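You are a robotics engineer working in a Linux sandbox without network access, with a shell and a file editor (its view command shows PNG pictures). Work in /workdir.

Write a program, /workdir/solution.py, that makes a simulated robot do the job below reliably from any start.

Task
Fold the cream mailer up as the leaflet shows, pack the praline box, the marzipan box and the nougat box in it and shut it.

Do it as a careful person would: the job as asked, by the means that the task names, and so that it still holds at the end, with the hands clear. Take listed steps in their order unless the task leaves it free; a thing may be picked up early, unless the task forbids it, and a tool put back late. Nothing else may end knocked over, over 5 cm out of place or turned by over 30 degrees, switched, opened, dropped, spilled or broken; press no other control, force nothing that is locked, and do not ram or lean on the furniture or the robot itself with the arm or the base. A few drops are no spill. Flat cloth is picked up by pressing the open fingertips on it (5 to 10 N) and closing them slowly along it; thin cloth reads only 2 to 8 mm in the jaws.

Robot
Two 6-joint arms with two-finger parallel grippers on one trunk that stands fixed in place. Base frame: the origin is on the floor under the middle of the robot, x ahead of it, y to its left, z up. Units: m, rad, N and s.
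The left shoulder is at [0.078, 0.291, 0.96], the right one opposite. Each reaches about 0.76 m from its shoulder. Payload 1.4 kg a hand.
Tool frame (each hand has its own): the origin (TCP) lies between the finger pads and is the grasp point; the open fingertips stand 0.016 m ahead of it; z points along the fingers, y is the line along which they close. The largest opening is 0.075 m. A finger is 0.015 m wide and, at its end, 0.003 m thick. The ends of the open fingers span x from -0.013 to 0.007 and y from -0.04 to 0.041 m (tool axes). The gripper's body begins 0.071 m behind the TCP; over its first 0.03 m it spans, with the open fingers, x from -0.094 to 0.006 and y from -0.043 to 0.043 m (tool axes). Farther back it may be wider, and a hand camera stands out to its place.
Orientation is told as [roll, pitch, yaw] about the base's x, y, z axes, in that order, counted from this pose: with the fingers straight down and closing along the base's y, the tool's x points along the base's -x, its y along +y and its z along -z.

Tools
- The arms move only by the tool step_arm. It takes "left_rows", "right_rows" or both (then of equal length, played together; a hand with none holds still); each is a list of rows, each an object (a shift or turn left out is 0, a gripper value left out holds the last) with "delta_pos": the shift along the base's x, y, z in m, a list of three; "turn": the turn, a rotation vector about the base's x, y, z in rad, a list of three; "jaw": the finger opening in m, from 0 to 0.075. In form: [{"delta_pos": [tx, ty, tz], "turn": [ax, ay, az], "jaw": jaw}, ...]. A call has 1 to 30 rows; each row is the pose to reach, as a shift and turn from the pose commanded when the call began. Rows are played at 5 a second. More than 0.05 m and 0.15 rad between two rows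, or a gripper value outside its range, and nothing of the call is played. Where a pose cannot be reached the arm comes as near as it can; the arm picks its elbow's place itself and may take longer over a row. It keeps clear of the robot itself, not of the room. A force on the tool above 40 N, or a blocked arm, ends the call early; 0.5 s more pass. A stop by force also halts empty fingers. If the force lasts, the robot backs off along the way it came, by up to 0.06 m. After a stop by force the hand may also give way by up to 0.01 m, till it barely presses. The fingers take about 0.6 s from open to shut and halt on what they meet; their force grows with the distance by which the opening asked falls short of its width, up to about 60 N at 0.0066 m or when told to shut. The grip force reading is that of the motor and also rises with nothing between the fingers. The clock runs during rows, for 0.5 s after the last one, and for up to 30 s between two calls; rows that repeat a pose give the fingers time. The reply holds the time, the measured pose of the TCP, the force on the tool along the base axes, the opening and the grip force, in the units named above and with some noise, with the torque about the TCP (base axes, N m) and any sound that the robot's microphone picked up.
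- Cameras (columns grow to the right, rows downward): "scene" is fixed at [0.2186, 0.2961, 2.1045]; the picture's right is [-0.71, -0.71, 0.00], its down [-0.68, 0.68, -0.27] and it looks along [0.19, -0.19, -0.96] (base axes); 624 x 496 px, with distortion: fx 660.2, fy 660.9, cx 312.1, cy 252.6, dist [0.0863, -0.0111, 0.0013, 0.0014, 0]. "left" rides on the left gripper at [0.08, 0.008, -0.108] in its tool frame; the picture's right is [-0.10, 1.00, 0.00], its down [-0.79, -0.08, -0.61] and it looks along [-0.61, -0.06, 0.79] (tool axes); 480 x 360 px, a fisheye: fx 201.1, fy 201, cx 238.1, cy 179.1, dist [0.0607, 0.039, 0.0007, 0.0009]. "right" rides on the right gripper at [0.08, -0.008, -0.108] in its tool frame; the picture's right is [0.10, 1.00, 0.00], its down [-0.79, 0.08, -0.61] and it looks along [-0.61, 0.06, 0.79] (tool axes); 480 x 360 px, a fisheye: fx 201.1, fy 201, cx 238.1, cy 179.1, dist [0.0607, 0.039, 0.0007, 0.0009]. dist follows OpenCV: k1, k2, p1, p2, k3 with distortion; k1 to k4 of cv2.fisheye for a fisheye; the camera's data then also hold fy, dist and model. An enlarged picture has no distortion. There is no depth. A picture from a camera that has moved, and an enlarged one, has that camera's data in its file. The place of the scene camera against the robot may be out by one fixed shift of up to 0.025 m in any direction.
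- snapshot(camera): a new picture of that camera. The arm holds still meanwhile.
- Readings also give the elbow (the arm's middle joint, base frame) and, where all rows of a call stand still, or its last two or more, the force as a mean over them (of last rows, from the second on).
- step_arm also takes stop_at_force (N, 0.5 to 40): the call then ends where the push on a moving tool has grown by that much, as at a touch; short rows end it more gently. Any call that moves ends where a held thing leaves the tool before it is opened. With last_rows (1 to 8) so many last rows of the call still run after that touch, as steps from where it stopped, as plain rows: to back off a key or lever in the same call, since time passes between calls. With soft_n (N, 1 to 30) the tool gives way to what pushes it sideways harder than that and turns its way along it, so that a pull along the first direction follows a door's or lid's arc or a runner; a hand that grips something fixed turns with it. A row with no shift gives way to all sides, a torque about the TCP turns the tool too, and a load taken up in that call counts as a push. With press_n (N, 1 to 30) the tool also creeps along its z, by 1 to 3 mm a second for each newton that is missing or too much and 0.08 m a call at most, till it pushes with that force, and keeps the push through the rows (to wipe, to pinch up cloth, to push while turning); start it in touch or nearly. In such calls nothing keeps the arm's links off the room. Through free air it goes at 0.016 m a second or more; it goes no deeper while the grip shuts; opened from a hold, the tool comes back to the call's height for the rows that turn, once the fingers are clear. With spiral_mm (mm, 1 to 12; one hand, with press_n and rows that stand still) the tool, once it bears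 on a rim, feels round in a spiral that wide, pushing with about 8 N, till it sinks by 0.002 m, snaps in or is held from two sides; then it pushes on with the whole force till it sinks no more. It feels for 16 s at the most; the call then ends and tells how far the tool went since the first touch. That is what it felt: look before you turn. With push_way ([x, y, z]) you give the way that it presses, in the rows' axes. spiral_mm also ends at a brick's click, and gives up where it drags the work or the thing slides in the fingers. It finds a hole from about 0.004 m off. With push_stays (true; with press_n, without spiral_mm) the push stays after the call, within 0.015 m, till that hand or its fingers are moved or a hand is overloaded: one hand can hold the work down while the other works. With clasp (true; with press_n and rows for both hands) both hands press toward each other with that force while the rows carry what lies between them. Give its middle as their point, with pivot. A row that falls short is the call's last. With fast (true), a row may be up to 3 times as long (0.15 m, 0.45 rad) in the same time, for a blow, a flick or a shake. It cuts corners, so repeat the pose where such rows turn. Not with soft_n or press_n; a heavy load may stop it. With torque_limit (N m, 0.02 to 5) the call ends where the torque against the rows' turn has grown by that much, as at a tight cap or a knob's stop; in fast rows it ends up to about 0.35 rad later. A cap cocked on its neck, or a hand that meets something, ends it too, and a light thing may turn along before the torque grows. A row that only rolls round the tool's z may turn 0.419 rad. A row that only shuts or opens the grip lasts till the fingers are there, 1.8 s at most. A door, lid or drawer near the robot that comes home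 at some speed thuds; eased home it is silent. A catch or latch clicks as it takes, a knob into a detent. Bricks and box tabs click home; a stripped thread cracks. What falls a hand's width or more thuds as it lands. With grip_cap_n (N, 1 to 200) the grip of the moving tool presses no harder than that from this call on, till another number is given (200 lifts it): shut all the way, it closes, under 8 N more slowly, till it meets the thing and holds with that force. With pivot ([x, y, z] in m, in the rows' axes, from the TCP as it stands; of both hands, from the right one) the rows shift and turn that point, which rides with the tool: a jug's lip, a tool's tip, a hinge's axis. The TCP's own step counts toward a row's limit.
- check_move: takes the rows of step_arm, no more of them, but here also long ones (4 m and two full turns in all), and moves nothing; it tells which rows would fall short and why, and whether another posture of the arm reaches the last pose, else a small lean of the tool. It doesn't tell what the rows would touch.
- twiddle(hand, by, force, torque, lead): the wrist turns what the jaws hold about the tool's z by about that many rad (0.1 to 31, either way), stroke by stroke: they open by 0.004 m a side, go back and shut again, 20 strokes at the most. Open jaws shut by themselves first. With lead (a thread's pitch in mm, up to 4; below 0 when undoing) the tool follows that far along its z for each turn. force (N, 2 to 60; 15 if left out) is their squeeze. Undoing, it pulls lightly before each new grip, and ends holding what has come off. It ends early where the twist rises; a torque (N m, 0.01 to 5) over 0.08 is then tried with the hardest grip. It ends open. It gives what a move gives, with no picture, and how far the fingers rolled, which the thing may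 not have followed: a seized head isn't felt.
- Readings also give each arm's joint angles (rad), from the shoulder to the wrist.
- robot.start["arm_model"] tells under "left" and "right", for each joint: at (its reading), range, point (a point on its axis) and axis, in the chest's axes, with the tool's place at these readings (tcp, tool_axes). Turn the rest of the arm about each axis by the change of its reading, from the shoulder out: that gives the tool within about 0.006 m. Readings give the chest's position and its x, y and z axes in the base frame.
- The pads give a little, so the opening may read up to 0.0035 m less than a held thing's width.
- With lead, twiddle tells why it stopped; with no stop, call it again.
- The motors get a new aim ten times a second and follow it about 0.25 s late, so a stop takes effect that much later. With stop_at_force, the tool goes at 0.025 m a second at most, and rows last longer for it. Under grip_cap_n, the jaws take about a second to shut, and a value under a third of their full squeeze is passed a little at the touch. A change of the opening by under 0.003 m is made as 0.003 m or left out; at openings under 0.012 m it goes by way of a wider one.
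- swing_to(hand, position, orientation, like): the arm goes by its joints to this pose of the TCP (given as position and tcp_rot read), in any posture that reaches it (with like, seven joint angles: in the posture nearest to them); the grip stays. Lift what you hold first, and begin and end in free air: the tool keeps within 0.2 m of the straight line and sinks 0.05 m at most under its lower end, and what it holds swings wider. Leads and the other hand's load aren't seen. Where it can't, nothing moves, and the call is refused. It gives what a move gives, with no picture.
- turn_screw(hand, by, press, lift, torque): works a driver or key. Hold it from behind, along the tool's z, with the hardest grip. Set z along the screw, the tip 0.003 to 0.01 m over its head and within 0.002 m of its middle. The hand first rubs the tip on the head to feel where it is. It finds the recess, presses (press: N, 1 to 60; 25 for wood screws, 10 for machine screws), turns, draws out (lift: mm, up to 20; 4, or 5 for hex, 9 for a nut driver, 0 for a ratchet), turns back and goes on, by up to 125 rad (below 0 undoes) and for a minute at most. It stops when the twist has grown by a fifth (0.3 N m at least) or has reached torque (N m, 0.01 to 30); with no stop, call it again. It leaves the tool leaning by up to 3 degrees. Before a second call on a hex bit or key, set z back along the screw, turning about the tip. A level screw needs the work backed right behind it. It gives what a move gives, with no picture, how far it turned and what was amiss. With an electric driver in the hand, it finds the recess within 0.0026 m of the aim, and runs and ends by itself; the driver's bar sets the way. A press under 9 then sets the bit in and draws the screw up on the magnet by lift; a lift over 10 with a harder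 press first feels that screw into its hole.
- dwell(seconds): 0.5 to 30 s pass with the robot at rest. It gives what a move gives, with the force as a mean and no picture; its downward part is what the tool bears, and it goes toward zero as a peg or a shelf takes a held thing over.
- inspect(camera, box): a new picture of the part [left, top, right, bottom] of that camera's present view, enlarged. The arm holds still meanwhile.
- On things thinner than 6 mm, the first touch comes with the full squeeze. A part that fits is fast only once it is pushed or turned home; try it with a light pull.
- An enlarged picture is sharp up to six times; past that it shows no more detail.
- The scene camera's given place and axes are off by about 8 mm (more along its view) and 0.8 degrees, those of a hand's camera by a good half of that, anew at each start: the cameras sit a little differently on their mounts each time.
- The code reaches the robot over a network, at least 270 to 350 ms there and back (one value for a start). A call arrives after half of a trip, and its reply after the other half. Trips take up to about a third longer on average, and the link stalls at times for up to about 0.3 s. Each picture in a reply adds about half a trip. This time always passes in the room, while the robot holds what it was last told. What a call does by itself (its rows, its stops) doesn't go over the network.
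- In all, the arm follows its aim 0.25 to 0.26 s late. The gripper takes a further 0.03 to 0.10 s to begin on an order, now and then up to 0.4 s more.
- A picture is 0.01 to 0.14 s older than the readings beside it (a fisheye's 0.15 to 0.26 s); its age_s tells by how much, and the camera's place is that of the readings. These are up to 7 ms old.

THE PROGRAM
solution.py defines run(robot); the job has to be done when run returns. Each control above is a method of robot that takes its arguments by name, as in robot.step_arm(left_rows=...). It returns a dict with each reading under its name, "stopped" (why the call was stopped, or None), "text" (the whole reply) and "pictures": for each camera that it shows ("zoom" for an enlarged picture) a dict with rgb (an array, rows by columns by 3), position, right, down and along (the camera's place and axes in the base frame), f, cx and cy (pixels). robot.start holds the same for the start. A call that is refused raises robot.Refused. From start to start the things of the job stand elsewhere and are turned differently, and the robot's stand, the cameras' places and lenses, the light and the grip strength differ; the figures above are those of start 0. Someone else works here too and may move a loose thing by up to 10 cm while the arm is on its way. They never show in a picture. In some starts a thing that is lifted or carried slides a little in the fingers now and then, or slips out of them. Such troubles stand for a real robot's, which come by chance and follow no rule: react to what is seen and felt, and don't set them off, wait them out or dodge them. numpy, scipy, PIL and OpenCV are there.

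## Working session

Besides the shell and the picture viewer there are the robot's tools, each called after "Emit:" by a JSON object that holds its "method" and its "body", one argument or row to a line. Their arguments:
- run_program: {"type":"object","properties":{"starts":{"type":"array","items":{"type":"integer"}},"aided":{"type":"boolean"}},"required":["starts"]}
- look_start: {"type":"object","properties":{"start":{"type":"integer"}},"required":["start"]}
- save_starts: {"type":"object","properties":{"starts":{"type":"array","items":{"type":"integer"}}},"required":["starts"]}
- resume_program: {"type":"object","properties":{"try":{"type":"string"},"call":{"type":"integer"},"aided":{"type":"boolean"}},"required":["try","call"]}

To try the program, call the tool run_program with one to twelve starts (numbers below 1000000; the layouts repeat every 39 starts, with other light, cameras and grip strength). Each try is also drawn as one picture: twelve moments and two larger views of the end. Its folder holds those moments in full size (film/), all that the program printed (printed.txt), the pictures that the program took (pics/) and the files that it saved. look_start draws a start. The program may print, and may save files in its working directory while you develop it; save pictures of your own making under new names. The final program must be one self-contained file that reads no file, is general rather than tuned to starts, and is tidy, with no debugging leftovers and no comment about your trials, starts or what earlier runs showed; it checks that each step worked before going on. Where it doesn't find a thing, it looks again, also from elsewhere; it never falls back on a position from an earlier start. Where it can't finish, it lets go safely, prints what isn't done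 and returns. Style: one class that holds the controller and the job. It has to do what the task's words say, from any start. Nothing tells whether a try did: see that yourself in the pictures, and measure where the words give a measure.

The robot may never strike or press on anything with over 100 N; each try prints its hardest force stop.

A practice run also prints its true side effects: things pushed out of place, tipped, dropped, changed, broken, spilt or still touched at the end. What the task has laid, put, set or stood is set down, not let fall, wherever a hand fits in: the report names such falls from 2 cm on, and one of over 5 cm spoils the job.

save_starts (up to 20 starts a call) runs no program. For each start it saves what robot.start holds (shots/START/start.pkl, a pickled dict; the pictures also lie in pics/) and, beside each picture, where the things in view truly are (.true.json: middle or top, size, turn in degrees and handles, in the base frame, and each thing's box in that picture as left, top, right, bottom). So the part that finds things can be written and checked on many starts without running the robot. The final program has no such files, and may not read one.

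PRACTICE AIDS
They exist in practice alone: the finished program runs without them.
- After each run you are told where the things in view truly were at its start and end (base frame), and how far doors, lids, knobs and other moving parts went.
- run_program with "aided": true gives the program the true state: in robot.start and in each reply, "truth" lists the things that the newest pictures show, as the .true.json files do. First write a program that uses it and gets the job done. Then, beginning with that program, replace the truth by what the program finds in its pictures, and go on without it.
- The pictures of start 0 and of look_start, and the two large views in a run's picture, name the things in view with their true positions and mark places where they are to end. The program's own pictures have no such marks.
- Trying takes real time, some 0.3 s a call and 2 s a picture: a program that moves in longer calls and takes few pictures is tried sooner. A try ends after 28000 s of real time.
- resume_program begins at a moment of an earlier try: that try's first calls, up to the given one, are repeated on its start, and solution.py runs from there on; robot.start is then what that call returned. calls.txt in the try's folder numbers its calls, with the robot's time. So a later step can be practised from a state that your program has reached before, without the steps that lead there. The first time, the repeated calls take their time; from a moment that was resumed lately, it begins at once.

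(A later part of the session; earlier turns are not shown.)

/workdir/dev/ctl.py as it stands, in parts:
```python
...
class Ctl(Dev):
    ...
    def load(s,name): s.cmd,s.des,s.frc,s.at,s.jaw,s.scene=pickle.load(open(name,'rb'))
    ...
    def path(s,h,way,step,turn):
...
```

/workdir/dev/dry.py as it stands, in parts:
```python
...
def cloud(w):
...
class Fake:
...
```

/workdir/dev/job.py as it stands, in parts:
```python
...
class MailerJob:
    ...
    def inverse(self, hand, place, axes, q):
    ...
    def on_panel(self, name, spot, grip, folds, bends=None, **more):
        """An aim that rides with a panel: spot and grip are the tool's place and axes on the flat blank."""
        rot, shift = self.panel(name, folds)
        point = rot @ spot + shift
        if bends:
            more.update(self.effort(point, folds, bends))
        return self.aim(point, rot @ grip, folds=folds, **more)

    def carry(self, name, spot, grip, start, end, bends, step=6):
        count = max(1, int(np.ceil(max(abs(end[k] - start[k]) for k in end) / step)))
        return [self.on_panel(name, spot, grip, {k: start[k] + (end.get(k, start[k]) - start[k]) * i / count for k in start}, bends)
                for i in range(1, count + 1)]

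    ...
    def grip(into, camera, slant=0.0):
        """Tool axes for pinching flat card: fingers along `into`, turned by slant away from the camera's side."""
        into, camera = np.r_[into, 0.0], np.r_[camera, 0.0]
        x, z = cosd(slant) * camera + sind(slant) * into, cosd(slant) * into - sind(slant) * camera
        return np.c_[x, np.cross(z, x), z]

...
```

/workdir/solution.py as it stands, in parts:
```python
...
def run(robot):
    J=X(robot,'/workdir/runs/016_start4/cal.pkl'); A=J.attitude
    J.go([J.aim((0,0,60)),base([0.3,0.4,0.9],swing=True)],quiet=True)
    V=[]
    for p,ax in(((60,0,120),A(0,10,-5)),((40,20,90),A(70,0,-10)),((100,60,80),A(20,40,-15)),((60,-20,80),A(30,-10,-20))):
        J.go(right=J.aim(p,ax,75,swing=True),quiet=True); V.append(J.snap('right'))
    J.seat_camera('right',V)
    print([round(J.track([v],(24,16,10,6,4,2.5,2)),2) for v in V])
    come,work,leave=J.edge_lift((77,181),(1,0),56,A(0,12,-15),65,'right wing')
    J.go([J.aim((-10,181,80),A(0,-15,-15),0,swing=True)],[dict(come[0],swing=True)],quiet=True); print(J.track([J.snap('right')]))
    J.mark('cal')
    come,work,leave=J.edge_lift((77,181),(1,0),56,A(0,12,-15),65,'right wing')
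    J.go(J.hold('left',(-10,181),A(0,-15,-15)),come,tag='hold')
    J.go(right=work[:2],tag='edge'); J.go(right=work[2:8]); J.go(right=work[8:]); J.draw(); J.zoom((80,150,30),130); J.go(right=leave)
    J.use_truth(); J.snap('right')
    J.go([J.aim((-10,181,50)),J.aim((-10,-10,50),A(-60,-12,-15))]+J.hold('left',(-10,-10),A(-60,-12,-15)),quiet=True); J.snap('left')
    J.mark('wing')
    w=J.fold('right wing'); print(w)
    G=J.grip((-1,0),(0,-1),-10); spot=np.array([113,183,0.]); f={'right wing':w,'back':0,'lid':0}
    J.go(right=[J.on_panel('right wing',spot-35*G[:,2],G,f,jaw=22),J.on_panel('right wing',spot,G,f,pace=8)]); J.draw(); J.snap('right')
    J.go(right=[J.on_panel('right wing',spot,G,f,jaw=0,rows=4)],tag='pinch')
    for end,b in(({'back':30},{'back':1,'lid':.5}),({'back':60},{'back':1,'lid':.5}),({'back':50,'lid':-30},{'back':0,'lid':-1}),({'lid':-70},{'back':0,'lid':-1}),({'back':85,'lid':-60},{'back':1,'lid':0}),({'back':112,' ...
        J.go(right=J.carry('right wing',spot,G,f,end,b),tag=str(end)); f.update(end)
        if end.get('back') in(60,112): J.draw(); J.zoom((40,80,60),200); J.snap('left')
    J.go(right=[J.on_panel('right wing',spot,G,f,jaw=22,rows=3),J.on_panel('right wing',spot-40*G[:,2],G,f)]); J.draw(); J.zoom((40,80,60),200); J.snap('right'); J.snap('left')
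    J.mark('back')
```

```bash
cd /workdir; cat dev/job.py
```

```text
"""Fold the mailer as its leaflet shows, pack the three treat boxes and shut it."""
import cv2
import numpy as np
from scipy.spatial.transform import Rotation

HANDS = ("left", "right")
TABLE = 0.72
UP = np.array([0.0, 0.0, 1.0])
TIP = np.array([0.0, 0.0, 0.016])
DOWNWARD = np.diag([-1.0, 1.0, -1.0])
JOINTS = [0, 1, 3, 4, 5, 6]
STIFFNESS = np.array([80.0, 80.0, 80.0, 12.0, 10.0, 10.0])
FRICTION_LAG = np.array([5.0, 11.0, 6.0, 7.0, 9.0, 8.0]) * 1e-3
UNSEEN_GIVE = np.array([0.0, 0.0, 0.0, 0.01, 0.01, 0.01])
HALF_CARD = 0.0015
CREASE_MOMENT = 1.0


def turn(vector):
    return cv2.Rodrigues(np.asarray(vector, float))[0]


def turn_of(matrix):
    return Rotation.from_matrix(matrix).as_rotvec()


def unit(vector):
    return vector / np.linalg.norm(vector, axis=-1, keepdims=True)


def sind(angle):
    return np.sin(np.radians(angle))


def cosd(angle):
    return np.cos(np.radians(angle))


def make_panels():
    """The blank in mm, u to the right and v toward the lid: parent, hinge point, hinge axis, outline."""
    def whole(half):
        return half + [(-u, v) for u, v in half[::-1]]

    notch = [(11 * cosd(a), -117.8 + 11 * sind(a)) for a in (0, 30, 60)]
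    tuck = [(73.5, 221.2), (73.5, 258.4), (71.8, 266.6), (67, 273.9), (59.6, 278.8), (51.3, 280.4)]
    ear = [(85, 57.8), (133.1, 57.8), (137.2, 62), (137.2, 100), (111.7, 114.3), (85, 115.6)]
    outer = [(88.3, 54.3), (95, 56), (153, 56), (153, -56), (95, -56), (88.3, -54.3)]
    top = [(151.3, 52), (158.1, 52), (158.1, -52), (151.3, -52)]
    inner = [(158.1, 51.6), (221.7, 48.6), (221.7, -48.6), (158.1, -51.6)]
    wing = [(77, 120.6), (85.7, 121.8), (95, 125.2), (105.2, 131.6), (115.6, 141.5), (125, 153),
            (132.9, 165.3), (132.9, 197.3), (77, 217.3)]
    panels = {
        "floor": (None, (0, 0), (1, 0), whole([(88.3, -54), (88.3, 54)])),
        "front": ("floor", (0, -54), (-1, 0), whole([(86.7, -54), (86.7, -117.8)] + notch)),
        "back": ("floor", (0, 54), (1, 0), whole([(86.7, 54), (86.7, 118)])),
        "lid": ("back", (0, 117.4), (1, 0), whole([(78.7, 117.4), (78.7, 222.8)])),
        "tuck": ("lid", (0, 221.2), (1, 0), whole(tuck)),
    }
    for s, side in ((1, "right"), (-1, "left")):
        for name, parent, hinge, outline, flip in (
                ("front ear", "front", 85, ear, -1), ("back ear", "back", 85, ear, 1),
                ("outer", "floor", 88.3, outer, 1), ("top", side + " outer", 151.3, top, 1),
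                ("inner", side + " top", 158.1, inner, 1), ("wing", "lid", 77, wing, 1)):
            panels[side + " " + name] = (parent, (s * hinge, 0), (0, -s), [(s * u, flip * v) for u, v in outline])
    return panels


def raster(outlines, holes=()):
    mask = np.zeros((860, 920), np.uint8)
    for value, shapes in ((1, outlines), (0, holes)):
        for shape in shapes:
            cv2.fillPoly(mask, [np.int32((np.array(shape) + [230, 130]) * 32)], value, shift=4)
    return mask


def covered(mask, uv, *index):
    row = np.clip(np.rint(uv[..., 1] * 2000 + 260), 0, 859).astype(int)
    col = np.clip(np.rint(uv[..., 0] * 2000 + 460), 0, 919).astype(int)
    return mask[index + (row, col)] > 0


def make_edges():
    """Points along the cut edges: panel, place, direction along the edge and direction out of the card."""
    found = []
    for k, outline in [(k, PANELS[name][3]) for k, name in enumerate(NAMES)] + [(0, slot) for slot in SLOTS]:
        corners = np.array(outline, float) / 1000
        for a, b in zip(corners, np.roll(corners, -1, 0)):
            along, count = unit(b - a), round(np.linalg.norm(b - a) / 0.0035)
            for i in range(count):
                point = a + (b - a) * (i + 0.5) / count
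                for out in (along[::-1] * (1, -1), along[::-1] * (-1, 1)):
                    if covered(BLANK, point - 0.0012 * out) and not covered(BLANK, point + 0.0009 * out):
                        found.append((k, *point, 0, *along, 0, *out, 0))
    found = np.array(found)
    return found[:, 0].astype(int), found[:, 1:4], found[:, 4:7], found[:, 7:10]


PANELS = make_panels()
NAMES = list(PANELS)
SLOTS = [[(a * u, b * v) for u, v in ((80.6, 17), (85.6, 17), (85.6, 40.2), (80.6, 40.2))]
         for a in (1, -1) for b in (1, -1)]
MASKS = np.array([raster([PANELS[name][3]]) for name in NAMES])
BLANK = raster([PANELS[name][3] for name in NAMES], SLOTS)
EDGE_PANEL, EDGE_POINT, EDGE_ALONG, EDGE_OUT = make_edges()

# What is estimated: each arm's errors (joint offsets, shift and tilt of its base, twist of its camera,
# and the small turn and shift that differ from pose to pose), the mailer's place and each crease's angle.
ARM = {"left": slice(0, 21), "right": slice(21, 42)}
ARM_SPREAD = np.array([0.012, 0.02, 0.02, 0.05, 0.02, 0.06] + [0.007] * 3 + [0.012] * 3 + [0.004] * 3
                      + [0.003] * 3 + [0.001] * 3)
PLACE = slice(42, 45)
FOLD = slice(45, 45 + len(NAMES))
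CARRIES = np.eye(len(NAMES), dtype=bool)
for child in range(len(NAMES) - 1, 0, -1):
    CARRIES[NAMES.index(PANELS[NAMES[child]][0])] |= CARRIES[child]


def project(view, points):
    local = (points - view["place"]) @ view["axes"]
    x, y, z = np.moveaxis(local, -1, 0)
    k = view.get("dist")
    if view.get("model") == "fisheye":
        r = np.hypot(x, y) + 1e-12
        t = np.arctan2(r, z)
        gain = t * (1 + k[0] * t ** 2 + k[1] * t ** 4 + k[2] * t ** 6 + k[3] * t ** 8) / r
        x, y = x * gain, y * gain
    else:
        x, y = x / np.maximum(z, 1e-3), y / np.maximum(z, 1e-3)
        if k is not None:
            r2 = np.minimum(x * x + y * y, 2.0)
            gain = 1 + k[0] * r2 + k[1] * r2 ** 2 + k[4] * r2 ** 3
            x, y = (x * gain + 2 * k[2] * x * y + k[3] * (r2 + 2 * x * x),
                    y * gain + k[2] * (r2 + 2 * y * y) + 2 * k[3] * x * y)
    return np.stack([view["f"] * x + view["cx"], view.get("fy", view["f"]) * y + view["cy"]], -1)


def sample(image, pixels):
    grid = np.ascontiguousarray(pixels, np.float32).reshape(len(pixels), -1, 2)
    values = cv2.remap(image, grid, None, cv2.INTER_LINEAR, borderMode=cv2.BORDER_REPLICATE)
    return values.reshape(pixels.shape[:-1] + image.shape[2:])


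class GiveUp(Exception):
    pass


class MailerJob:
    def __init__(self, robot):
        self.robot = robot
        self.reading = robot.start
        self.state = np.zeros(FOLD.stop)
        self.cov = np.diag(np.r_[ARM_SPREAD, ARM_SPREAD, 1.0, 1.0, 1.0, np.full(len(NAMES), 1e-4)] ** 2)
        self.chain, self.mount, self.lens = {}, {}, {}
        self.sent, self.last, self.jaw = {}, {}, {}
        for hand in HANDS:
            self.learn_arm(hand)
            self.resync(hand)

    # ---- the arms ----

    def learn_arm(self, hand):
        start = self.robot.start
        model, picture = start["arm_model"][hand], start["pictures"][hand]
        chest = np.array(start["chest position"])
        self.chain[hand] = dict(
            at=np.array(model["at"])[JOINTS], limits=np.array(model["range"])[JOINTS],
            points=np.array(model["point"])[JOINTS] + chest, axes=unit(np.array(model["axis"])[JOINTS]),
            tcp=np.array(model["tcp"]) + chest, tool=turn(turn_of(np.array(model["tool_axes"]).T)),
            rest=np.array([0.6 if hand == "left" else -0.6, 0.5, 1.2, 0.8, 1.57, 0.0]))
        place, axes = self.read_pose(hand)
        camera = np.c_[picture["right"], picture["down"], picture["along"]]
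        self.mount[hand] = self.lens[hand] = (axes.T @ (picture["position"] - place), turn(turn_of(axes.T @ camera)))

    def read_pose(self, hand):
        axes = Rotation.from_euler("xyz", self.reading[hand + "_tcp_rot"]).as_matrix() @ DOWNWARD
        return np.array(self.reading[hand + "_position"]), axes

    def read_joints(self, hand):
        guess = np.array(self.reading[hand + "_joint angles"])[JOINTS]
        return self.inverse(hand, *self.read_pose(hand), guess)[0]

    def forward(self, hand, q):
        chain = self.chain[hand]
        rot, shift, points, axes = np.eye(3), np.zeros(3), [], []
        for point, axis, angle in zip(chain["points"], chain["axes"], q - chain["at"]):
            points.append(rot @ point + shift)
            axes.append(rot @ axis)
            rot = rot @ turn(axis * angle)
            shift = points[-1] - rot @ point
        return rot @ chain["tcp"] + shift, rot @ chain["tool"], np.array(points), np.array(axes)

    def inverse(self, hand, place, axes, q):
        limits = self.chain[hand]["limits"]
        for _ in range(40):
            here, rot, points, hinges = self.forward(hand, q)
            error = np.r_[place - here, 0.2 * cv2.Rodrigues(axes @ rot.T)[0].ravel()]
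            if np.abs(error).max() < 1e-5:
                break
            jac = np.r_[np.cross(hinges, here - points).T, 0.2 * hinges.T]
            step = jac.T @ np.linalg.solve(jac @ jac.T + 1e-5 * np.eye(6), error)
            q = np.clip(q + step * min(1, 0.4 / np.abs(step).max()), limits[:, 0] - 0.1, limits[:, 1] + 0.1)
        return q, np.linalg.norm(error)

    def sag(self, hand, q):
        """How far the wrist hangs under the hand's weight without its motors telling."""
        place, axes, points, hinges = self.forward(hand, q)
        return UNSEEN_GIVE * (np.cross(hinges, place + axes @ (-0.03, 0, -0.12) - points) @ (-11 * UP))

    def true_pose(self, hand, q, state=None):
        errors = (self.state if state is None else state)[ARM[hand]]
        place, axes = self.forward(hand, q + errors[:6] + self.sag(hand, q))[:2]
        base, tilt = self.chain[hand]["points"][0], turn(errors[9:12])
        tip = base + tilt @ (place + axes @ TIP - base) + errors[6:9] + errors[18:]
        axes = turn(errors[15:18]) @ tilt @ axes
        return tip - axes @ TIP, axes

    def joints_for(self, hand, place, axes, guess):
        """The readings at which the tool truly has this pose, and whether the arm gets there."""
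        errors, limits = self.state[ARM[hand]], self.chain[hand]["limits"]
        base, tilt = self.chain[hand]["points"][0], turn(errors[9:12])
        tip = base + tilt.T @ (place + axes @ TIP - errors[6:9] - errors[18:] - base)
        axes = tilt.T @ turn(-errors[15:18]) @ axes
        q, miss = self.inverse(hand, tip - axes @ TIP, axes, guess + errors[:6])
        q = q - errors[:6] - self.sag(hand, q)
        return q, miss < 1e-3 and (q > limits[:, 0] + 0.02).all() and (q < limits[:, 1] - 0.02).all()

    def pose(self, hand):
        return self.true_pose(hand, self.read_joints(hand))

    def resync(self, hand):
        self.sent[hand] = self.read_pose(hand)
        self.last[hand] = dict(q=self.read_joints(hand), jaw=self.reading[hand + "_width"], at=TIP, load=np.zeros(6))
        self.jaw[hand] = self.last[hand]["jaw"]

    def plan(self, hand, aims, pace):
        """Rows of joint readings that lead through the aims: straight lines, or by the joints for a swing."""
        rows = [self.last[hand]]
        for aim in aims:
            old = rows[-1]
            place, axes = self.true_pose(hand, old["q"])
            at, load, jaw = aim.get("at", TIP), aim.get("load", np.zeros(6)), aim.get("jaw", old["jaw"])
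            start = place + axes @ at
            end, twist = aim.get("point", start), turn_of(aim.get("axes", axes) @ axes.T)
            step = aim.get("pace", pace) / 1000
            count = max(np.linalg.norm(end - start) / step, np.linalg.norm(twist) / min(0.11, 0.03 + 4 * step),
                        np.linalg.norm((load - old["load"])[:3]) / 3, aim.get("rows", 1))
            if aim.get("swing"):
                goal = self.reach(hand, end - aim["axes"] @ at, aim["axes"], self.chain[hand]["rest"])
                count = max(count, np.abs(goal - old["q"]) @ (14, 14, 10, 5, 5, 3) / 1.5, np.abs(goal - old["q"]).max() * 10)
            count = int(np.ceil(count - 1e-6))
            for part in np.arange(1, count + 1) / count:
                if aim.get("swing"):
                    q = old["q"] + part * (goal - old["q"])
                else:
                    rot = turn(twist * part) @ axes
                    q = self.reach(hand, start + (end - start) * part - rot @ at, rot, rows[-1]["q"])
                rows.append(dict(q=q, at=at, load=old["load"] + (load - old["load"]) * part, folds=aim.get("folds", {}),
                                 jaw=old["jaw"] + (jaw - old["jaw"]) * part if aim.get("ease") else jaw))
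        return rows

    def reach(self, hand, place, axes, guess):
        q, possible = self.joints_for(hand, place, axes, guess)
        if not possible:
            raise GiveUp(f"the {hand} hand cannot reach {np.round(place, 3)} {np.round(q, 2)}")
        return q

    def command(self, hand, row, before):
        """The pose to ask for so that the soft joints come to the row's readings and push with its load."""
        place, axes, points, hinges = self.forward(hand, row["q"])
        torque = np.cross(hinges, place + axes @ row["at"] - points) @ row["load"][:3] + hinges @ row["load"][3:]
        q = row["q"] + torque / STIFFNESS + FRICTION_LAG * np.clip((row["q"] - before["q"]) / 0.0015, -1, 1)
        limits = self.chain[hand]["limits"]
        return self.forward(hand, np.clip(q, limits[:, 0] + 0.01, limits[:, 1] - 0.01))[:2]

    def move(self, ways, pace=30, **options):
        """Play each hand's aims; pace is the longest step of a row in mm. False if the arms were stopped."""
        plans = {hand: self.plan(hand, aims, pace) for hand, aims in ways.items()}
        length = max(map(len, plans.values())) + 1
        for rows in plans.values():
            rows += rows[-1:] * (length - len(rows))
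        for first in range(1, length, 30):
            calls = {}
            for hand, rows in plans.items():
                (origin, basis), calls[hand + "_rows"] = self.sent[hand], []
                for before, row in zip(rows[first - 1:], rows[first:first + 30]):
                    place, axes = self.sent[hand] = self.command(hand, row, before)
                    order = dict(delta_pos=(place - origin).tolist(), turn=turn_of(axes @ basis.T).tolist())
                    if abs(row["jaw"] - self.jaw[hand]) >= 0.003:
                        order["jaw"] = self.jaw[hand] = float(row["jaw"])
                    calls[hand + "_rows"].append(order)
                    self.last[hand] = dict(row, folds={})
                    self.set_folds(row.get("folds", {}))
            self.reading = self.robot.step_arm(**calls, **options)
            if self.reading["stopped"]:
                for hand in plans:
                    self.resync(hand)
                return False
        return True

    # ---- the mailer's own frame: mm, u to its right, v toward its lid, heights above the table ----

    def fold(self, name):
        return np.degrees(self.state[FOLD][NAMES.index(name)])

    def set_folds(self, folds):
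        for name, angle in folds.items():
            self.state[FOLD][NAMES.index(name)] = np.radians(angle)

    def basis(self):
        return turn(UP * self.state[PLACE][2])

    def world(self, point):
< truncated lines 313-349 >
...camera in HANDS else None, place=np.array(picture["position"]),
                    axes=turn(turn_of(np.c_[picture["right"], picture["down"], picture["along"]])))
        view["smooth"] = cv2.GaussianBlur(picture["rgb"].astype(np.float32), (0, 0), 0.7)
        if view["hand"]:
            axes = view["axes"] @ self.mount[camera][1].T
            view["q"] = self.inverse(camera, view["place"] - axes @ self.mount[camera][0], axes, self.last[camera]["q"])[0]
            view["jaw"] = self.reading[camera + "_width"]
            view["place"], view["axes"] = self.camera_pose(view, self.state)
        return view

    def snap(self, camera):
        return self.make_view(camera, self.robot.snapshot(camera=camera)["pictures"][camera])

    def camera_pose(self, view, state):
        hand = view["hand"]
        place, axes = self.true_pose(hand, view["q"], state)
        twisted = axes @ turn(state[ARM[hand]][12:15])
        return place + axes @ TIP + twisted @ (self.lens[hand][0] - TIP), twisted @ self.lens[hand][1]

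    def seat_camera(self, hand, views):
        """Find how the camera sits on the hand from the outline of the open fingers."""
        outline = []
        for s in (1, -1):
            outline += [(6.5, s * (37.5 + np.interp(z, (-40, -11, 16), (18.6, 6.6, 1.9))), z, 0, s, 0.3)
                        for z in range(13, -41, -2)]
            outline += [(np.interp(z, (-21, 0, 16), (-31.6, -18.1, -4.6)), s * 37.5, z, 0, -s, 0)
                        for z in np.arange(13, -21, -1.5)]
            outline += [(6.5, s * y, 14.5, 0, 0, 1) for y in (38.2, 38.5, 38.8, 39.1)]
        points, outward = np.split(np.array(outline) / 1000, 2, axis=1)
        image = np.mean([view["smooth"].max(2) for view in views], 0)
        prior, change = 1 / np.array([0.005] * 3 + [0.003] * 3) ** 2, np.zeros(6)

        def seated(change):
            return self.mount[hand][0] + change[3:], turn(change[:3]) @ self.mount[hand][1]

        def pixels(change, points):
            return project(dict(views[0], **dict(zip(("place", "axes"), seated(change)))), points)

        for reach in (12, 10, 6, 4, 3, 2, 2):
            seen = pixels(change, points)
            normal, steps = unit(pixels(change, points + outward) - seen), np.arange(-reach - 1, reach + 1.1, 0.25)
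            line = sample(image, seen[:, None] + steps[:, None] * normal[:, None])
            rise, steps = line[:, 8:] - line[:, :-8], steps[4:-4]
            best = np.argmax(rise / np.sqrt(line[:, :-8] + 20) * np.exp(-0.5 * (steps / (reach + 1)) ** 2), 1)
            found, clear, scale = seen + steps[best, None] * normal, rise.max(1) > 20, max(reach / 4, 0.4)
            for _ in range(3):
                miss, *nudged = [((pixels(change + d, points) - found) * normal).sum(1)
                                 for d in np.r_[np.zeros((1, 6)), np.eye(6) * 1e-5]]
                jac, weight = (nudged - miss) / 1e-5, clear / (1 + (miss / scale) ** 2) ** 2 / scale ** 2 / 6
                change -= np.linalg.solve(jac * weight @ jac.T + np.diag(prior), jac @ (weight * miss) + prior * change)
        self.lens[hand] = seated(change)

    def edge_points(self, rots, shifts, eye, pick=slice(None)):
        """The cut edges on the faces that the eye sees, with their directions along and out of the card."""
        rot = rots[EDGE_PANEL[pick]]
        points, along, out = (np.einsum("nij,nj->ni", rot, a[pick]) for a in (EDGE_POINT, EDGE_ALONG, EDGE_OUT))
        points += shifts[EDGE_PANEL[pick]]
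        face = rot[:, :, 2] * np.sign(np.einsum("ni,ni->n", rot[:, :, 2], eye - points))[:, None]
        return points + HALF_CARD * face, along, out, face

    @staticmethod
    def crossings(rots, shifts, eye, points):
        """For each panel and point, how far along the line from the eye to the point the panel is met."""
        origin = np.einsum("kji,kj->ki", rots, eye - shifts)[:, None]
        rays = np.einsum("kji,nj->kni", rots, points - eye)
        far = -origin[..., 2] / np.where(np.abs(rays[..., 2]) < 1e-9, 1e-9, rays[..., 2])
        inside = covered(MASKS, origin[..., :2] + far[..., None] * rays[..., :2], np.arange(len(rots))[:, None])
        return np.where(inside & (far > 0), far, np.inf)

    def match_edges(self, view, state, reach):
        rots, shifts = self.frames(state)
        points, along, out, _ = self.edge_points(rots, shifts, view["place"])
        met = self.crossings(rots, shifts, view["place"], points)
        met[EDGE_PANEL, np.arange(len(points))] = np.inf
        seen = project(view, points)
        normal = unit((project(view, points + 0.001 * along) - seen)[:, ::-1] * (1, -1))
        side = ((project(view, points + 0.001 * out) - seen) * normal).sum(1)
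        normal *= np.sign(side)[:, None]
        rows, cols = view["rgb"].shape[:2]
        pick = np.flatnonzero((met.min(0) > 0.99) & (seen > 3).all(1) & (seen < (cols - 4, rows - 4)).all(1)
                              & (np.abs(side) > 0.12))
        if len(pick) == 0:
            return pick, seen[pick], normal[pick], 0
        steps = np.arange(-reach - 2, reach + 2.1, 0.5)
        line = sample(view["smooth"], seen[pick, None] + steps[:, None] * normal[pick, None])
        blue, steps, index = line[..., 2], steps[2:-2], np.arange(len(pick))
        drop = blue[:, :-4] - blue[:, 4:]
        pale = (blue[:, :-4] + 4) / (line[:, :-4, 0] + 8) > 0.5
        strength = drop / (blue[:, :-4] + 15) * pale
        best = np.clip(np.argmax(strength * np.exp(-0.5 * (steps / (reach + 1)) ** 2), 1), 1, len(steps) - 2)
        for _ in range(2):
            best = np.clip(best + np.argmax([drop[index, best + d] for d in (-1, 0, 1)], 0) - 1, 1, len(steps) - 2)
        a, b, c = (drop[index, best + d] for d in (-1, 0, 1))
        offset = steps[best] + 0.5 * np.clip(0.5 * (a - c) / np.minimum(a - 2 * b + c, -1e-3), -1, 1)
        good = strength[index, best] > 0.12
        return pick[good], (seen[pick] + offset[:, None] * normal[pick])[good], normal[pick][good], len(pick)

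    def edge_system(self, view, state, match):
        """Distances of the model's edges from the matched ones in pixels, and their derivatives."""
        pick, found, normal, _ = match
        rots, shifts = self.frames(state)
        points = self.edge_points(rots, shifts, view["place"], pick)[0]
        seen = project(view, points)
        slope = np.stack([((project(view, points + d) - seen) * normal).sum(1) for d in np.eye(3) * 1e-5], 1) / 1e-5
        jac = np.zeros((len(pick), len(state)))
        jac[:, PLACE] = np.c_[slope[:, :2], np.cross(points - shifts[0], slope)[:, 2]]
        for k, name in enumerate(NAMES[1:], 1):
            hinge = rots[k] @ np.r_[PANELS[name][1], 0] / 1000 + shifts[k]
            axis = rots[k] @ np.r_[PANELS[name][2], 0]
            jac[:, FOLD.start + k] = np.cross(points - hinge, slope) @ axis * CARRIES[k][EDGE_PANEL[pick]]
        jac[:, ARM[view["hand"]]] = -np.c_[np.cross(points - view["place"], slope), slope] @ view["twists"]
        return ((seen - found) * normal).sum(1), jac

    def camera_twists(self, view, state):
        place, axes = self.camera_pose(view, state)
        moved = [self.camera_pose(view, state + d) for d in np.eye(len(state))[ARM[view["hand"]]] * 1e-4]
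        return np.array([np.r_[cv2.Rodrigues(r @ axes.T)[0].ravel(), p - place] for p, r in moved]).T / 1e-4

    def loosen(self, shift=0.0, yaw=0.0, **folds):
        """Allow for what may have moved since the last picture, in mm and degrees."""
        spread = np.zeros(len(self.state))
        spread[PLACE] = shift / 1000, shift / 1000, np.radians(yaw)
        self.cov += np.diag(spread ** 2)

    def track(self, views, reaches=(8, 5, 3, 2, 2)):
        """Refine the whole estimate on these pictures; gives the share of the expected edges that fit."""
        mean, cov = self.state.copy(), self.cov.copy()
        for view in views:
            block = np.arange(len(mean))[ARM[view["hand"]]]
            mean[block[15:]] = cov[block[15:]] = cov[:, block[15:]] = 0
            cov[block, block] += (ARM_SPREAD * np.where(np.arange(21) < 15, 0.02, 1)) ** 2
        state, prior = mean.copy(), np.linalg.inv(cov)
        for reach in reaches:
            for view in views:
                view["place"], view["axes"] = self.camera_pose(view, state)
                view["twists"] = self.camera_twists(view, state)
            matches, scale = [self.match_edges(view, state, reach) for view in views], max(reach / 4, 0.6)
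            for _ in range(3):
                info, pull, misses = prior.copy(), prior @ (state - mean), []
                for view, match in zip(views, matches):
                    view["place"], view["axes"] = self.camera_pose(view, state)
                    miss, jac = self.edge_system(view, state, match)
                    weight = 1 / (1 + (miss / scale) ** 2) ** 2 / (2.5 * scale) ** 2
                    info += jac.T * weight @ jac
                    pull += jac.T @ (weight * miss)
                    misses.append(miss)
                state -= np.linalg.solve(info, pull)
        self.state, self.cov = state, np.linalg.inv(info)
        return (np.abs(np.concatenate(misses)) < 1).sum() / max(1, sum(match[3] for match in matches))

    def top_view(self, view, height, pitch):
        """The picture as a map of the level plane at this height, and where the map is seen."""
        xs, ys = np.arange(0.06, 0.86, pitch), np.arange(-0.56, 0.72, pitch)
        points = np.stack(np.broadcast_arrays(xs[None], ys[:, None], height), -1)
        pixels, rays = project(view, points), unit(points - view["place"])
        rows, cols = view["rgb"].shape[:2]
        seen = (rays @ view["axes"][:, 2] > 0.35) & (rays[..., 2] < -0.3)
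        seen &= (pixels > 1).all(-1) & (pixels < (cols - 2, rows - 2)).all(-1)
        return sample(view["smooth"], pixels), seen, points

    def search_blank(self, view):
        """Best match of the blank's outline with the pale card on the wood: score and place."""
        pitch, size = 0.005, 65
        colour, seen, points = self.top_view(view, TABLE, pitch)
        pale = np.log((colour[..., 2] + 6) / (colour[..., 0] + 6))
        seen &= colour.max(-1) > 60
        if seen.sum() < 2000:
            return 0.0, np.zeros(3)
        low, high = np.percentile(pale[seen], (20, 85))
        middle = low + max(0.5 * (high - low), 0.3)
        evidence = np.float32(np.clip((pale - middle) / 0.15, -1, 1) * seen)
        evidence = cv2.copyMakeBorder(evidence, size, size, size, size, cv2.BORDER_CONSTANT)
        offsets = np.stack(np.meshgrid(*[np.arange(-size, size + 1) * pitch] * 2), -1)
        best = (0.0, np.zeros(3))
        for yaw in np.radians(np.arange(-180, 180, 4)):
            card = np.uint8(covered(BLANK, offsets @ turn(UP * yaw)[:2, :2]))
            around = cv2.dilate(card, np.ones((11, 11))) - card
            rim = card - cv2.erode(card, np.ones((11, 11)))
            inside = cv2.matchTemplate(evidence, np.float32((card + 2 * rim) / (card + 2 * rim).sum()), cv2.TM_CCORR)
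            outside = cv2.matchTemplate(evidence, np.float32(around / around.sum()), cv2.TM_CCORR)
            score = np.maximum(inside, 0) * np.maximum(-outside, 0)
            row, col = np.unravel_index(score.argmax(), score.shape)
            if score[row, col] > best[0]:
                best = (float(score[row, col]), np.r_[points[row, col, :2], yaw])
        return best

    # ---- ways of handling the card ----

    def panel(self, name, folds):
        """Rotation and shift (mm) of a panel in the mailer's frame, were these creases at these angles."""
        state = self.state.copy()
        state[PLACE] = 0
        for crease, angle in folds.items():
            state[FOLD][NAMES.index(crease)] = np.radians(angle)
        rots, shifts = self.frames(state)
        return rots[NAMES.index(name)], (shifts[NAMES.index(name)] - TABLE * UP) * 1000

    def effort(self, point, folds, bends):
        """The least force and torque at the point that put these shares of their yield moments on the creases."""
        rows, moments = [], []
        for name, share in bends.items():
            _, hinge, axis, outline = PANELS[name]
            rot, shift = self.panel(name, folds)
            length = np.ptp(np.array(outline) @ axis) / 1000
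            axis, lever = rot @ np.r_[axis, 0], (point - rot @ np.r_[hinge, 0] - shift) / 1000
            rows.append(np.r_[np.cross(axis, lever), 0.1 * axis])
            moments.append(share * CREASE_MOMENT * length)
        load = np.linalg.lstsq(np.array(rows), np.array(moments), rcond=1e-3)[0]
        return dict(force=load[:3], torque=0.1 * load[3:])

    def on_panel(self, name, spot, grip, folds, bends=None, **more):
        """An aim that rides with a panel: spot and grip are the tool's place and axes on the flat blank."""
        rot, shift = self.panel(name, folds)
        point = rot @ spot + shift
        if bends:
            more.update(self.effort(point, folds, bends))
        return self.aim(point, rot @ grip, folds=folds, **more)

    def carry(self, name, spot, grip, start, end, bends, step=6):
        count = max(1, int(np.ceil(max(abs(end[k] - start[k]) for k in end) / step)))
        return [self.on_panel(name, spot, grip, {k: start[k] + (end.get(k, start[k]) - start[k]) * i / count for k in start}, bends)
                for i in range(1, count + 1)]

    @staticmethod
    def grip(into, camera, slant=0.0):
        """Tool axes for pinching flat card: fingers along `into`, turned by slant away from the camera's side."""
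        into, camera = np.r_[into, 0.0], np.r_[camera, 0.0]
        x, z = cosd(slant) * camera + sind(slant) * into, cosd(slant) * into - sind(slant) * camera
        return np.c_[x, np.cross(z, x), z]

    def hold(self, hand, spot, axes, force=18):
        spot = np.r_[spot, 4.0]
        return [self.aim(spot + 12 * UP, axes, 0), self.aim(spot, force=-force * UP, pace=4)]

    def edge_lift(self, hinge, out, length, axes, angle, name, push=8.0, lift=2.0):
        """Aims that press one fingertip against a flat panel's cut edge and raise the panel by friction."""
        hinge, out = np.r_[hinge, 1.5], np.r_[out, 0.0]
        at = (0, 20 * np.sign(axes[:, 1] @ out), 16)
        beside = hinge + (length + 7) * out
        come = [self.aim(beside + 25 * UP, axes, 40, at=at)]
        work = [self.aim(beside - UP, force=-2 * UP, at=at, pace=5),
                self.aim(hinge + length * out - UP, force=-push * out - UP, at=at, pace=3)]
        for a in np.linspace(0, angle, int(angle / 5) + 1)[1:]:
            along, across = cosd(a) * out + sind(a) * UP, cosd(a) * UP - sind(a) * out
            work.append(self.aim(hinge + length * along - UP, force=lift * across - push * along, at=at, pace=3, folds={name: a}))
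        leave = [self.aim(hinge + (length + 4) * along, at=at, pace=5),
                 self.aim(hinge + (length + 10) * out + (length + 5) * UP, at=at, folds={name: angle - 22})]
        return come, work, leave
```

```bash
cd /workdir; sed -n 310,352p dev/job.py; cat dev/exp.py; cat dev/dry.py
```

```text
        return turn(UP * self.state[PLACE][2])

    def world(self, point):
        return np.r_[self.state[PLACE][:2], TABLE] + self.basis() @ point / 1000

    def local(self, point):
        return (point - np.r_[self.state[PLACE][:2], TABLE]) @ self.basis() * 1000

    @staticmethod
    def attitude(heading=0.0, lean_u=0.0, lean_v=0.0):
        """Fingers down with the camera in front, turned by the heading, then the wrist leant toward u and v."""
        down = np.array([[0.0, -1.0, 0.0], [-1.0, 0.0, 0.0], [0.0, 0.0, -1.0]])
        return turn(np.radians([-lean_v, lean_u, 0])) @ turn(UP * np.radians(heading)) @ down

    def aim(self, point, axes=None, jaw=None, force=(0, 0, 0), torque=(0, 0, 0), at=(0, 0, 16), **more):
        """A waypoint: the tool's point `at` is to be at this point and exert this force and torque."""
        basis = self.basis()
        more.update(point=self.world(point), at=np.array(at) / 1000, load=np.r_[basis @ force, basis @ torque])
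        if axes is not None:
            more["axes"] = basis @ axes
        if jaw is not None:
            more["jaw"] = jaw / 1000
        return more

    # ---- seeing ----

    def frames(self, state=None):
        """Rotation and shift that carry each panel from the flat drawing to where it is."""
        state = self.state if state is None else state
        x, y, yaw = state[PLACE]
        rots, shifts = [turn(UP * yaw)], [np.array([x, y, TABLE + HALF_CARD])]
        for name, angle in zip(NAMES[1:], state[FOLD][1:]):
            parent, hinge, axis, _ = PANELS[name]
            k, hinge, fold = NAMES.index(parent), np.r_[hinge, 0] / 1000, turn(np.r_[axis, 0] * angle)
            rots.append(rots[k] @ fold)
            shifts.append(shifts[k] + rots[k] @ (hinge - fold @ hinge))
        return np.array(rots), np.array(shifts)

    def make_view(self, camera, picture):
        view = dict(picture, hand=camera if camera in HANDS else None, place=np.array(picture["position"]),
                    axes=turn(turn_of(np.c_[picture["right"], picture["down"], picture["along"]])))
        view["smooth"] = cv2.GaussianBlur(picture["rgb"].astype(np.float32), (0, 0), 0.7)
        if view["hand"]:
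import sys, pickle, time, glob
sys.path.insert(0,'/workdir/dev')
from job import *
import job
np.set_printoptions(precision=1,suppress=True,linewidth=170)
def short(n): return ''.join(w[0] for w in n.replace('cream mailer','').split()).upper() if n!='cream mailer' else 'M'
def jobname(n): return n.replace('cream mailer ','').replace('wall top','top').replace(' wall','').replace('lid wing','wing').replace(' flap','')
g=lambda v:','.join(f'{x:.0f}' for x in v)
class Proxy:
    def __init__(s,robot,J): s._r=robot; s._J=J; s.start=robot.start; s.Refused=robot.Refused
    def __getattr__(s,name):
        def call(**kw):
            J=s._J; J.calls+=1; r=getattr(s._r,name)(**kw); J.take(r)
            with open('log.pkl','ab') as f: pickle.dump(dict(call=J.calls,name=name,reply={k:v for k,v in r.items() if k!='pictures'},state=J.state.copy(),cov=J.cov.astype(np.float32) if name=='snapshot' else None,lens=J.lens,sent=dict(J.sent),last=dict(J.last),T=dict(J.T),reading={k:v for k,v in J.reading.items() if k not in('pictures','text','truth','arm_model')},tag=J.tag),f)
            return r
        return call
class X(MailerJob):
    dry=False
    def draw(s,*a): pass
    def __init__(s,robot,resume=None):
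        s.calls=0; s.T={}; s.tag=''
        if resume:
            s.__dict__.update(pickle.load(open(resume,'rb'))); s.robot=Proxy(robot,s)
        else:
            super().__init__(Proxy(robot,s)); s.take(robot.start)
    def take(s,r):
        s.fresh={t['name'] for t in r.get('truth',[])}
        s.T.update({t['name']:t for t in r.get('truth',[])})
    def mark(s,name):
        s.tag=name; d={k:v for k,v in s.__dict__.items() if k!='robot'}; d['reading']={k:v for k,v in s.reading.items() if k!='pictures'}
        pickle.dump(d,open(f'{name}.pkl','wb')); print(f'[{name} call {s.calls}]')
    def truth(s):
        m=s.T.get('cream mailer')
        return ((f"{m['centre'][0]*1000:.0f},{m['centre'][1]*1000:.0f},{m['yaw']:.0f}"+(f" tilt{m['tilt']}" if m['tilt'] else '')) if m else '')+' '+' '.join(f"{short(n)}={t['now']:.0f}{'' if n in s.fresh else '?'}" for n,t in s.T.items() if 'now' in t and abs(t['now'])>1.4)
    def show(s,hands=HANDS,tag=''):
        L=s.reading; o=f"{tag} {L['clock']:.0f}s"
        for h in hands:
            p,R=s.pose(h); at=s.last[h]['at']; pd,Rd=s.true_pose(h,s.last[h]['q'])
            o+=f" {h[0]}={g(s.local(p+R@at))} e={g((p+R@at-pd-Rd@at)@s.basis()*1000)} r={np.degrees(np.linalg.norm(turn_of(R@Rd.T))):.0f} F={g(np.array(L[h+'_ft_force'])@s.basis())} w={L[h+'_width']*1000:.0f}"
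        ex=[l for l in L['text'].split('\n') if l and not l.startswith(('left_','right_','left joints','right joints','clock','chest'))]
        print(o,L['stopped'] or '',ex or '','|',s.truth())
    def go(s,left=None,right=None,tag='',quiet=False,**kw):
        ways={h:(w if isinstance(w,list) else [w]) for h,w in(('left',left),('right',right)) if w is not None}
        ok=s.move(ways,**kw)
        if not quiet or not ok: s.show(ways,tag)
        return ok
    def use_truth(s):
        for n,t in s.T.items():
            if 'now' in t and n in s.fresh and jobname(n) in NAMES: s.state[FOLD.start+NAMES.index(jobname(n))]=np.radians(t['now'])
    def zoom(s,p,half):
        if not hasattr(s,'scene'): s.scene={k:v for k,v in s.snap('scene').items() if k not in('rgb','smooth')}
        c=s.scene; P=s.world(np.array(p,float)); u=project(c,P); r=half/1000/np.linalg.norm(P-c['place'])*c['f']
        s.robot.inspect(camera='scene',box=[int(max(0,u[0]-r)),int(max(0,u[1]-r*.8)),int(min(623,u[0]+r)),int(min(495,u[1]+r*.8))])
def base(p,yaw=0,pitch=0,roll=0,**kw):
    return dict(point=np.array(p,float),axes=Rotation.from_euler('zyx',[yaw,pitch,roll],degrees=True).as_matrix()@DOWNWARD,**kw)
def readlog(f):
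    out=[]
    with open(f,'rb') as h:
        while True:
            try: out.append(pickle.load(h))
            except EOFError: return out
import sys, os, pickle, types, runpy
sys.path.insert(0,'/workdir/dev')
import exp, job
from exp import *
from scipy.spatial import cKDTree
from plot import Plot, save
def cloud(w):
    F=[]
    for z in np.r_[16:-30:-3,-30:-65:-6]:
        xs=np.interp(z,[-54,-49,-40,-21,16],[-96,-75,-57,-39,-7]); t=np.interp(z,[-64,-50,-40,-11,16],[24,22,18.6,6.6,2])
        for x in np.linspace(xs,6.5,max(3,int((6.5-xs)/5))):
            for s in(1,-1): F+=[(x,s*w/2,z),(x,s*(w/2+t),z)]
    B=[(x,y,z) for x in np.linspace(-96,6,14) for y in np.linspace(-43,43,12) for z in(-58,-72,-85) if z!=-72 or abs(y)>42 or x in(-96,6)]
    B+=[(-44+29*np.cos(a),29*np.sin(a),z) for a in np.arange(0,6.28,.3) for z in np.arange(-85,-200,-8)]
    B+=[(x,y,-125) for x in np.arange(-15,75,6) for y in(-7,7)]+[(85+x,y,-115+z) for x in(-16,0,16) for y in(-22,0,22) for z in(-16,0,16)]
    return np.array(F+B)/1000
def panel_cloud(k):
    uv=np.stack(np.meshgrid(np.arange(-230,230,3.),np.arange(-130,290,3.)),-1).reshape(-1,2)/1000; uv=uv[covered(MASKS[k],uv)]; return np.c_[uv,0*uv[:,0]]
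PC=[panel_cloud(k) for k in range(len(NAMES))]
def body(J,h,row):
    p,R=J.true_pose(h,row['q']); C=cloud(row['jaw']*1000); pts=J.forward(h,row['q'])[2]
    arm=np.concatenate([np.linspace(pts[i],pts[i+1],8) for i in(1,2,3,4)]); return p+C@R.T,C,arm
SHOTS=[]
def draw(J,title=''):
    rots,shifts=J.frames(); P=[Plot(-260,260,-10,300,400,gx=50,title=title+' u-z'),Plot(-220,300,-10,300,400,gx=50,title='v-z'),Plot(-260,260,-150,160,400,gx=50,title='u-v')]; ax=[[0,2],[1,2],[0,1]]
    for p,a in zip(P,ax):
        for k,n in enumerate(NAMES): p.line(J.local(np.c_[np.array(PANELS[n][3])/1000,np.zeros(len(PANELS[n][3]))]@rots[k].T+shifts[k])[:,a],6,True)
        for i,h in enumerate(HANDS):
            W,_,arm=body(J,h,J.last[h]); p.dots(J.local(W)[:,a],i,.6); p.line(J.local(arm)[:,a],i,t=2)
    SHOTS.extend(P); save(SHOTS[-15:],3)
class Fake:
    class Refused(Exception): pass
    def __init__(s,start): s.start=start; s.clock=0
    def reply(s):
        J=s.J; r=dict(clock=s.clock,stopped=None,text='')
        for h in HANDS:
            q=J.last[h]['q']; p,R=J.forward(h,q)[:2]
            r.update({h+'_position':p,h+'_tcp_rot':Rotation.from_matrix(R@DOWNWARD).as_euler('xyz'),h+'_joint angles':np.insert(q,2,0),h+'_width':max(J.jaw[h],0.002),h+'_ft_force':np.zeros(3),h+'_wrist_torque':np.zeros(3),h+'_grip_force':0})
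        return r
    def step_arm(s,**kw):
        for h in HANDS:
            rows=kw.get(h+'_rows')
            if rows:
                P=np.array([[0,0,0]]+[r['delta_pos'] for r in rows]); Q=Rotation.from_rotvec([[0,0,0]]+[r['turn'] for r in rows])
                a=np.linalg.norm(np.diff(P,axis=0),axis=1).max(); b=(Q[1:]*Q[:-1].inv()).magnitude().max(); n=len(rows)
                if a>0.048 or b>0.145: print('   !! ROW TOO LONG',h,round(a,3),round(b,3))
        s.clock+=n*.2+.85; return s.reply()
    def dwell(s,seconds): s.clock+=seconds; return s.reply()
def install(start):
    L=pickle.load(open('/workdir/dev/layouts.pkl','rb'))[start%39]; m=L['cream mailer']; st=pickle.load(open(f'/workdir/shots/{start%39}/start.pkl','rb')); F=Fake(st)
    init=X.__init__
    def new(s,robot,resume=None):
        init(s,robot,resume); s.robot=F; F.J=s; s.dry=True
        if not resume: s.state[PLACE]=*m['centre'][:2],np.radians(m['yaw']); s.T=dict(L)
    X.__init__=new
    def snap(s,c): F.clock+=.6; return dict(hand=c)
    X.snap=snap; X.track=lambda s,*a,**k:1.0; X.seat_camera=X.zoom=X.use_truth=lambda s,*a,**k:None; X.search_blank=lambda s,v:(1.0,s.state[PLACE].copy())
    X.mark=lambda s,n:print(f'[{n}] {F.clock:.0f}s'); X.draw=draw; X.show=lambda s,*a:None
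    move=X.move
    def checked(s,ways,pace=30,**kw):
        plans={h:s.plan(h,a,pace) for h,a in ways.items()}; n=max(map(len,plans.values())); worst={}; state=s.state.copy()
        def note(k,d,i):
            if d<worst.get(k,(1e9,))[0]: worst[k]=(d,i)
        for i in range(1,n):
            rows={h:plans[h][min(i,len(plans[h])-1)] if h in plans else s.last[h] for h in HANDS}
            for h in plans:
                for name,a in rows[h].get('folds',{}).items(): state[FOLD.start+NAMES.index(name)]=np.radians(a)
            rots,shifts=s.frames(state); B={h:body(s,h,rows[h]) for h in HANDS}
            note('hands',cKDTree(B['left'][0]).query(B['right'][0])[0].min()*1000-20,i)
            note('arms',min(cKDTree(B['left'][2]).query(B['right'][2])[0].min()-0.08,cKDTree(B['left'][2]).query(B['right'][0])[0].min()-.04,cKDTree(B['right'][2]).query(B['left'][0])[0].min()-.04)*1000-20,i)
            for h in HANDS:
                W,C,arm=B[h]; far=C[:,2]<-0.006; T=cKDTree(W[far])
                if h in plans:
                    note(h+' table',(W[far,2].min()-TABLE)*1000-8,i); lim=s.chain[h]['limits']; d=np.minimum(rows[h]['q']-lim[:,0],lim[:,1]-rows[h]['q']); d[2]-=.15; note(f'{h} joint{d.argmin()}',d.min()*100-15,i)
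                    low=W[W[:,2]<0.93]
                    if len(low): note(h+' platform',(low[:,0].min()-0.14)*1000,i)
                for k,name in enumerate(NAMES): note(f'{h}~{name}',T.query(PC[k]@rots[k].T+shifts[k],distance_upper_bound=.02)[0].min()*1000-5,i)
        bad={k:v for k,v in worst.items() if v[0]<0}
        if bad:
            fr=[f for f in __import__('traceback').extract_stack() if f.name not in('go','checked','<module>','_run_code','run_path','_run_module_code')][-2:]
            print('  ',' '.join(f'{f.name}:{f.lineno}' for f in fr),f'({n-1} rows)',', '.join(f'{k} {d:.0f}@{i}' for k,(d,i) in bad.items()))
        return move(s,ways,pace,**kw)
    X.move=checked
    return F
if __name__=='__main__':
    F=install(int(sys.argv[1]) if len(sys.argv)>1 else 4); os.makedirs('/tmp/dry',exist_ok=True); os.chdir('/tmp/dry')
    runpy.run_path('/workdir/solution.py')['run'](F); print('dry time',round(F.clock))
```

View /workdir/start0/pics/000_scene.png

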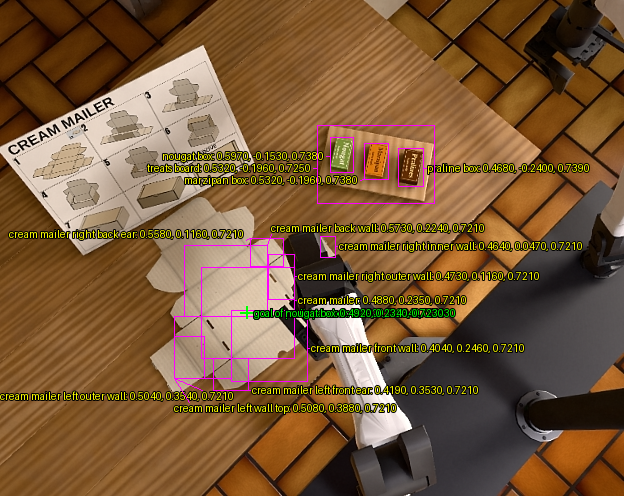

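```bash
cd /workdir; sed -i 's/J.grip((-1,0),(0,-1),-10)/J.grip((-1,0),(0,-1),20)/' solution.py; python3 dev/dry.py 4 2>&1 | tail -20
```

```text
43.0
   run:23 (4 rows) right~right wing -4@4
   run:25 (5 rows) right~right wing -4@3
Traceback (most recent call last):
  File "/workdir/dev/dry.py", line 87, in <module>
    runpy.run_path('/workdir/solution.py')['run'](F); print('dry time',round(F.clock))
    ~~~~~~~~~~~~~~~~~~~~~~~~~~~~~~~~~~~~~~~~~~~~~^^^
  File "/workdir/solution.py", line 25, in run
    J.go(right=J.carry('right wing',spot,G,f,end,b),tag=str(end)); f.update(end)
    ~~~~^^^^^^^^^^^^^^^^^^^^^^^^^^^^^^^^^^^^^^^^^^^^^^^^^^^^^^^^^
  File "/workdir/dev/exp.py", line 44, in go
    ok=s.move(ways,**kw)
  File "/workdir/dev/dry.py", line 61, in checked
    plans={h:s.plan(h,a,pace) for h,a in ways.items()}; n=max(map(len,plans.values())); worst={}; state=s.state.copy()
             ~~~~~~^^^^^^^^^^
  File "/workdir/dev/job.py", line 256, in plan
    q = self.reach(hand, start + (end - start) * part - rot @ at, rot, rows[-1]["q"])
  File "/workdir/dev/job.py", line 264, in reach
    raise GiveUp(f"the {hand} hand cannot reach {np.round(place, 3)} {np.round(q, 2)}")
job.GiveUp: the right hand cannot reach [ 0.5 -0.1  0.8] [ 0.4  0.8  2.4 -1.6  1.1  0.4]
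```

```bash
cd /workdir; cat > dev/feas.py <<'EOF'
import sys; sys.path.insert(0,'/workdir/dev')
import dry
from dry import *
def fresh(cx,cy,yaw=-90):
    J=MailerJob(Fake(pickle.load(open('/workdir/shots/4/start.pkl','rb')))); J.state[PLACE]=cx,cy,np.radians(yaw); return J
def margin(J,h,aims):
    """worst joint margin (deg), table clearance (mm), min x"""
    q=J.chain[h]['rest']; lim=J.chain[h]['limits']; worst=(1e9,0,0); low=1e9; xm=1e9; axes=None
    for i,a in enumerate(aims):
        axes=a.get('axes',axes); p=a['point']-axes@a['at']; q,miss=J.inverse(h,p,axes,q)
        d=np.minimum(q-lim[:,0],lim[:,1]-q); d[2]-=.15; m=np.degrees(d.min()) if miss<1e-3 else -10-miss*1000
        if m<worst[0]: worst=(m,d.argmin(),i)
        C=cloud(a.get('jaw',0.003)*1000); W=p+C@axes.T; low=min(low,(W[C[:,2]<-.006,2].min()-TABLE)*1000); xm=min(xm,W[W[:,2]<1.0,0].min())
    return f'{worst[0]:.0f}(j{worst[1]}@{worst[2]}) t{low:.0f} x{xm:.2f}'
EOF
cat > /tmp/t.py <<'EOF'
import sys; sys.path.insert(0,'/workdir/dev')
from feas import *
J=fresh(.37,.1); print(np.degrees(J.chain['right']['limits']).T)
for cx,cy in((.34,.15),(.37,.06),(.37,.2),(.42,.15)):
  J=fresh(cx,cy)
  for cam in(-1,1):
    o=[]
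    for sl in(-30,-15,0,15,30):
        G=J.grip((-1,0),(0,cam),-sl*cam); spot=np.array([113,183,0.]); f={'right wing':43,'back':0,'lid':0}
        A=[J.on_panel('right wing',spot-35*G[:,2],G,f)]+J.carry('right wing',spot,G,f,{'back':45,'right wing':10},None); f.update({'back':45,'right wing':10}); A+=J.carry('right wing',spot,G,f,{'back':112},None)
        o.append(margin(J,'right',A))
    print(cx,cy,cam,' | '.join(o))
EOF
python3 /tmp/t.py
```

```text
[[-148.  -88.    2.  -88.    2. -118.]
 [ 173.  118.  175.   88.  178.  118.]]
0.34 0.15 -1 -129(j3@0) t25 x0.23 | -490(j2@20) t39 x0.24 | -133(j3@20) t7 x0.25 | -367(j3@20) t-23 x0.26 | -573(j2@20) t-44 x0.27
0.34 0.15 1 -398(j2@20) t43 x0.25 | -272(j5@1) t27 x0.25 | -334(j5@1) t7 x0.26 | -381(j3@7) t-12 x0.27 | -410(j3@8) t-51 x0.28
0.37 0.06 -1 -433(j2@20) t25 x0.26 | -91(j3@0) t39 x0.27 | -153(j3@20) t7 x0.28 | -434(j3@20) t-23 x0.29 | -611(j2@18) t-44 x0.30
0.37 0.06 1 -396(j2@20) t43 x0.28 | -389(j2@20) t27 x0.28 | -287(j5@8) t7 x0.29 | -382(j3@8) t-12 x0.30 | -423(j3@8) t-51 x0.31
0.37 0.2 -1 -176(j3@0) t25 x0.26 | -103(j2@0) t39 x0.27 | -58(j3@20) t7 x0.28 | -238(j3@20) t-23 x0.29 | -503(j3@20) t-44 x0.30
0.37 0.2 1 -254(j5@0) t43 x0.28 | -392(j2@20) t27 x0.28 | -349(j5@1) t7 x0.29 | -387(j5@1) t-12 x0.30 | -410(j5@1) t-51 x0.31
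0.42 0.15 -1 -470(j2@20) t25 x0.31 | -148(j2@0) t39 x0.32 | -529(j2@20) t7 x0.33 | -233(j3@20) t-23 x0.34 | -499(j3@20) t-44 x0.35
0.42 0.15 1 -275(j5@0) t43 x0.33 | -383(j2@20) t27 x0.33 | -370(j2@20) t7 x0.34 | -386(j5@8) t-12 x0.35 | -413(j5@8) t-51 x0.36
```

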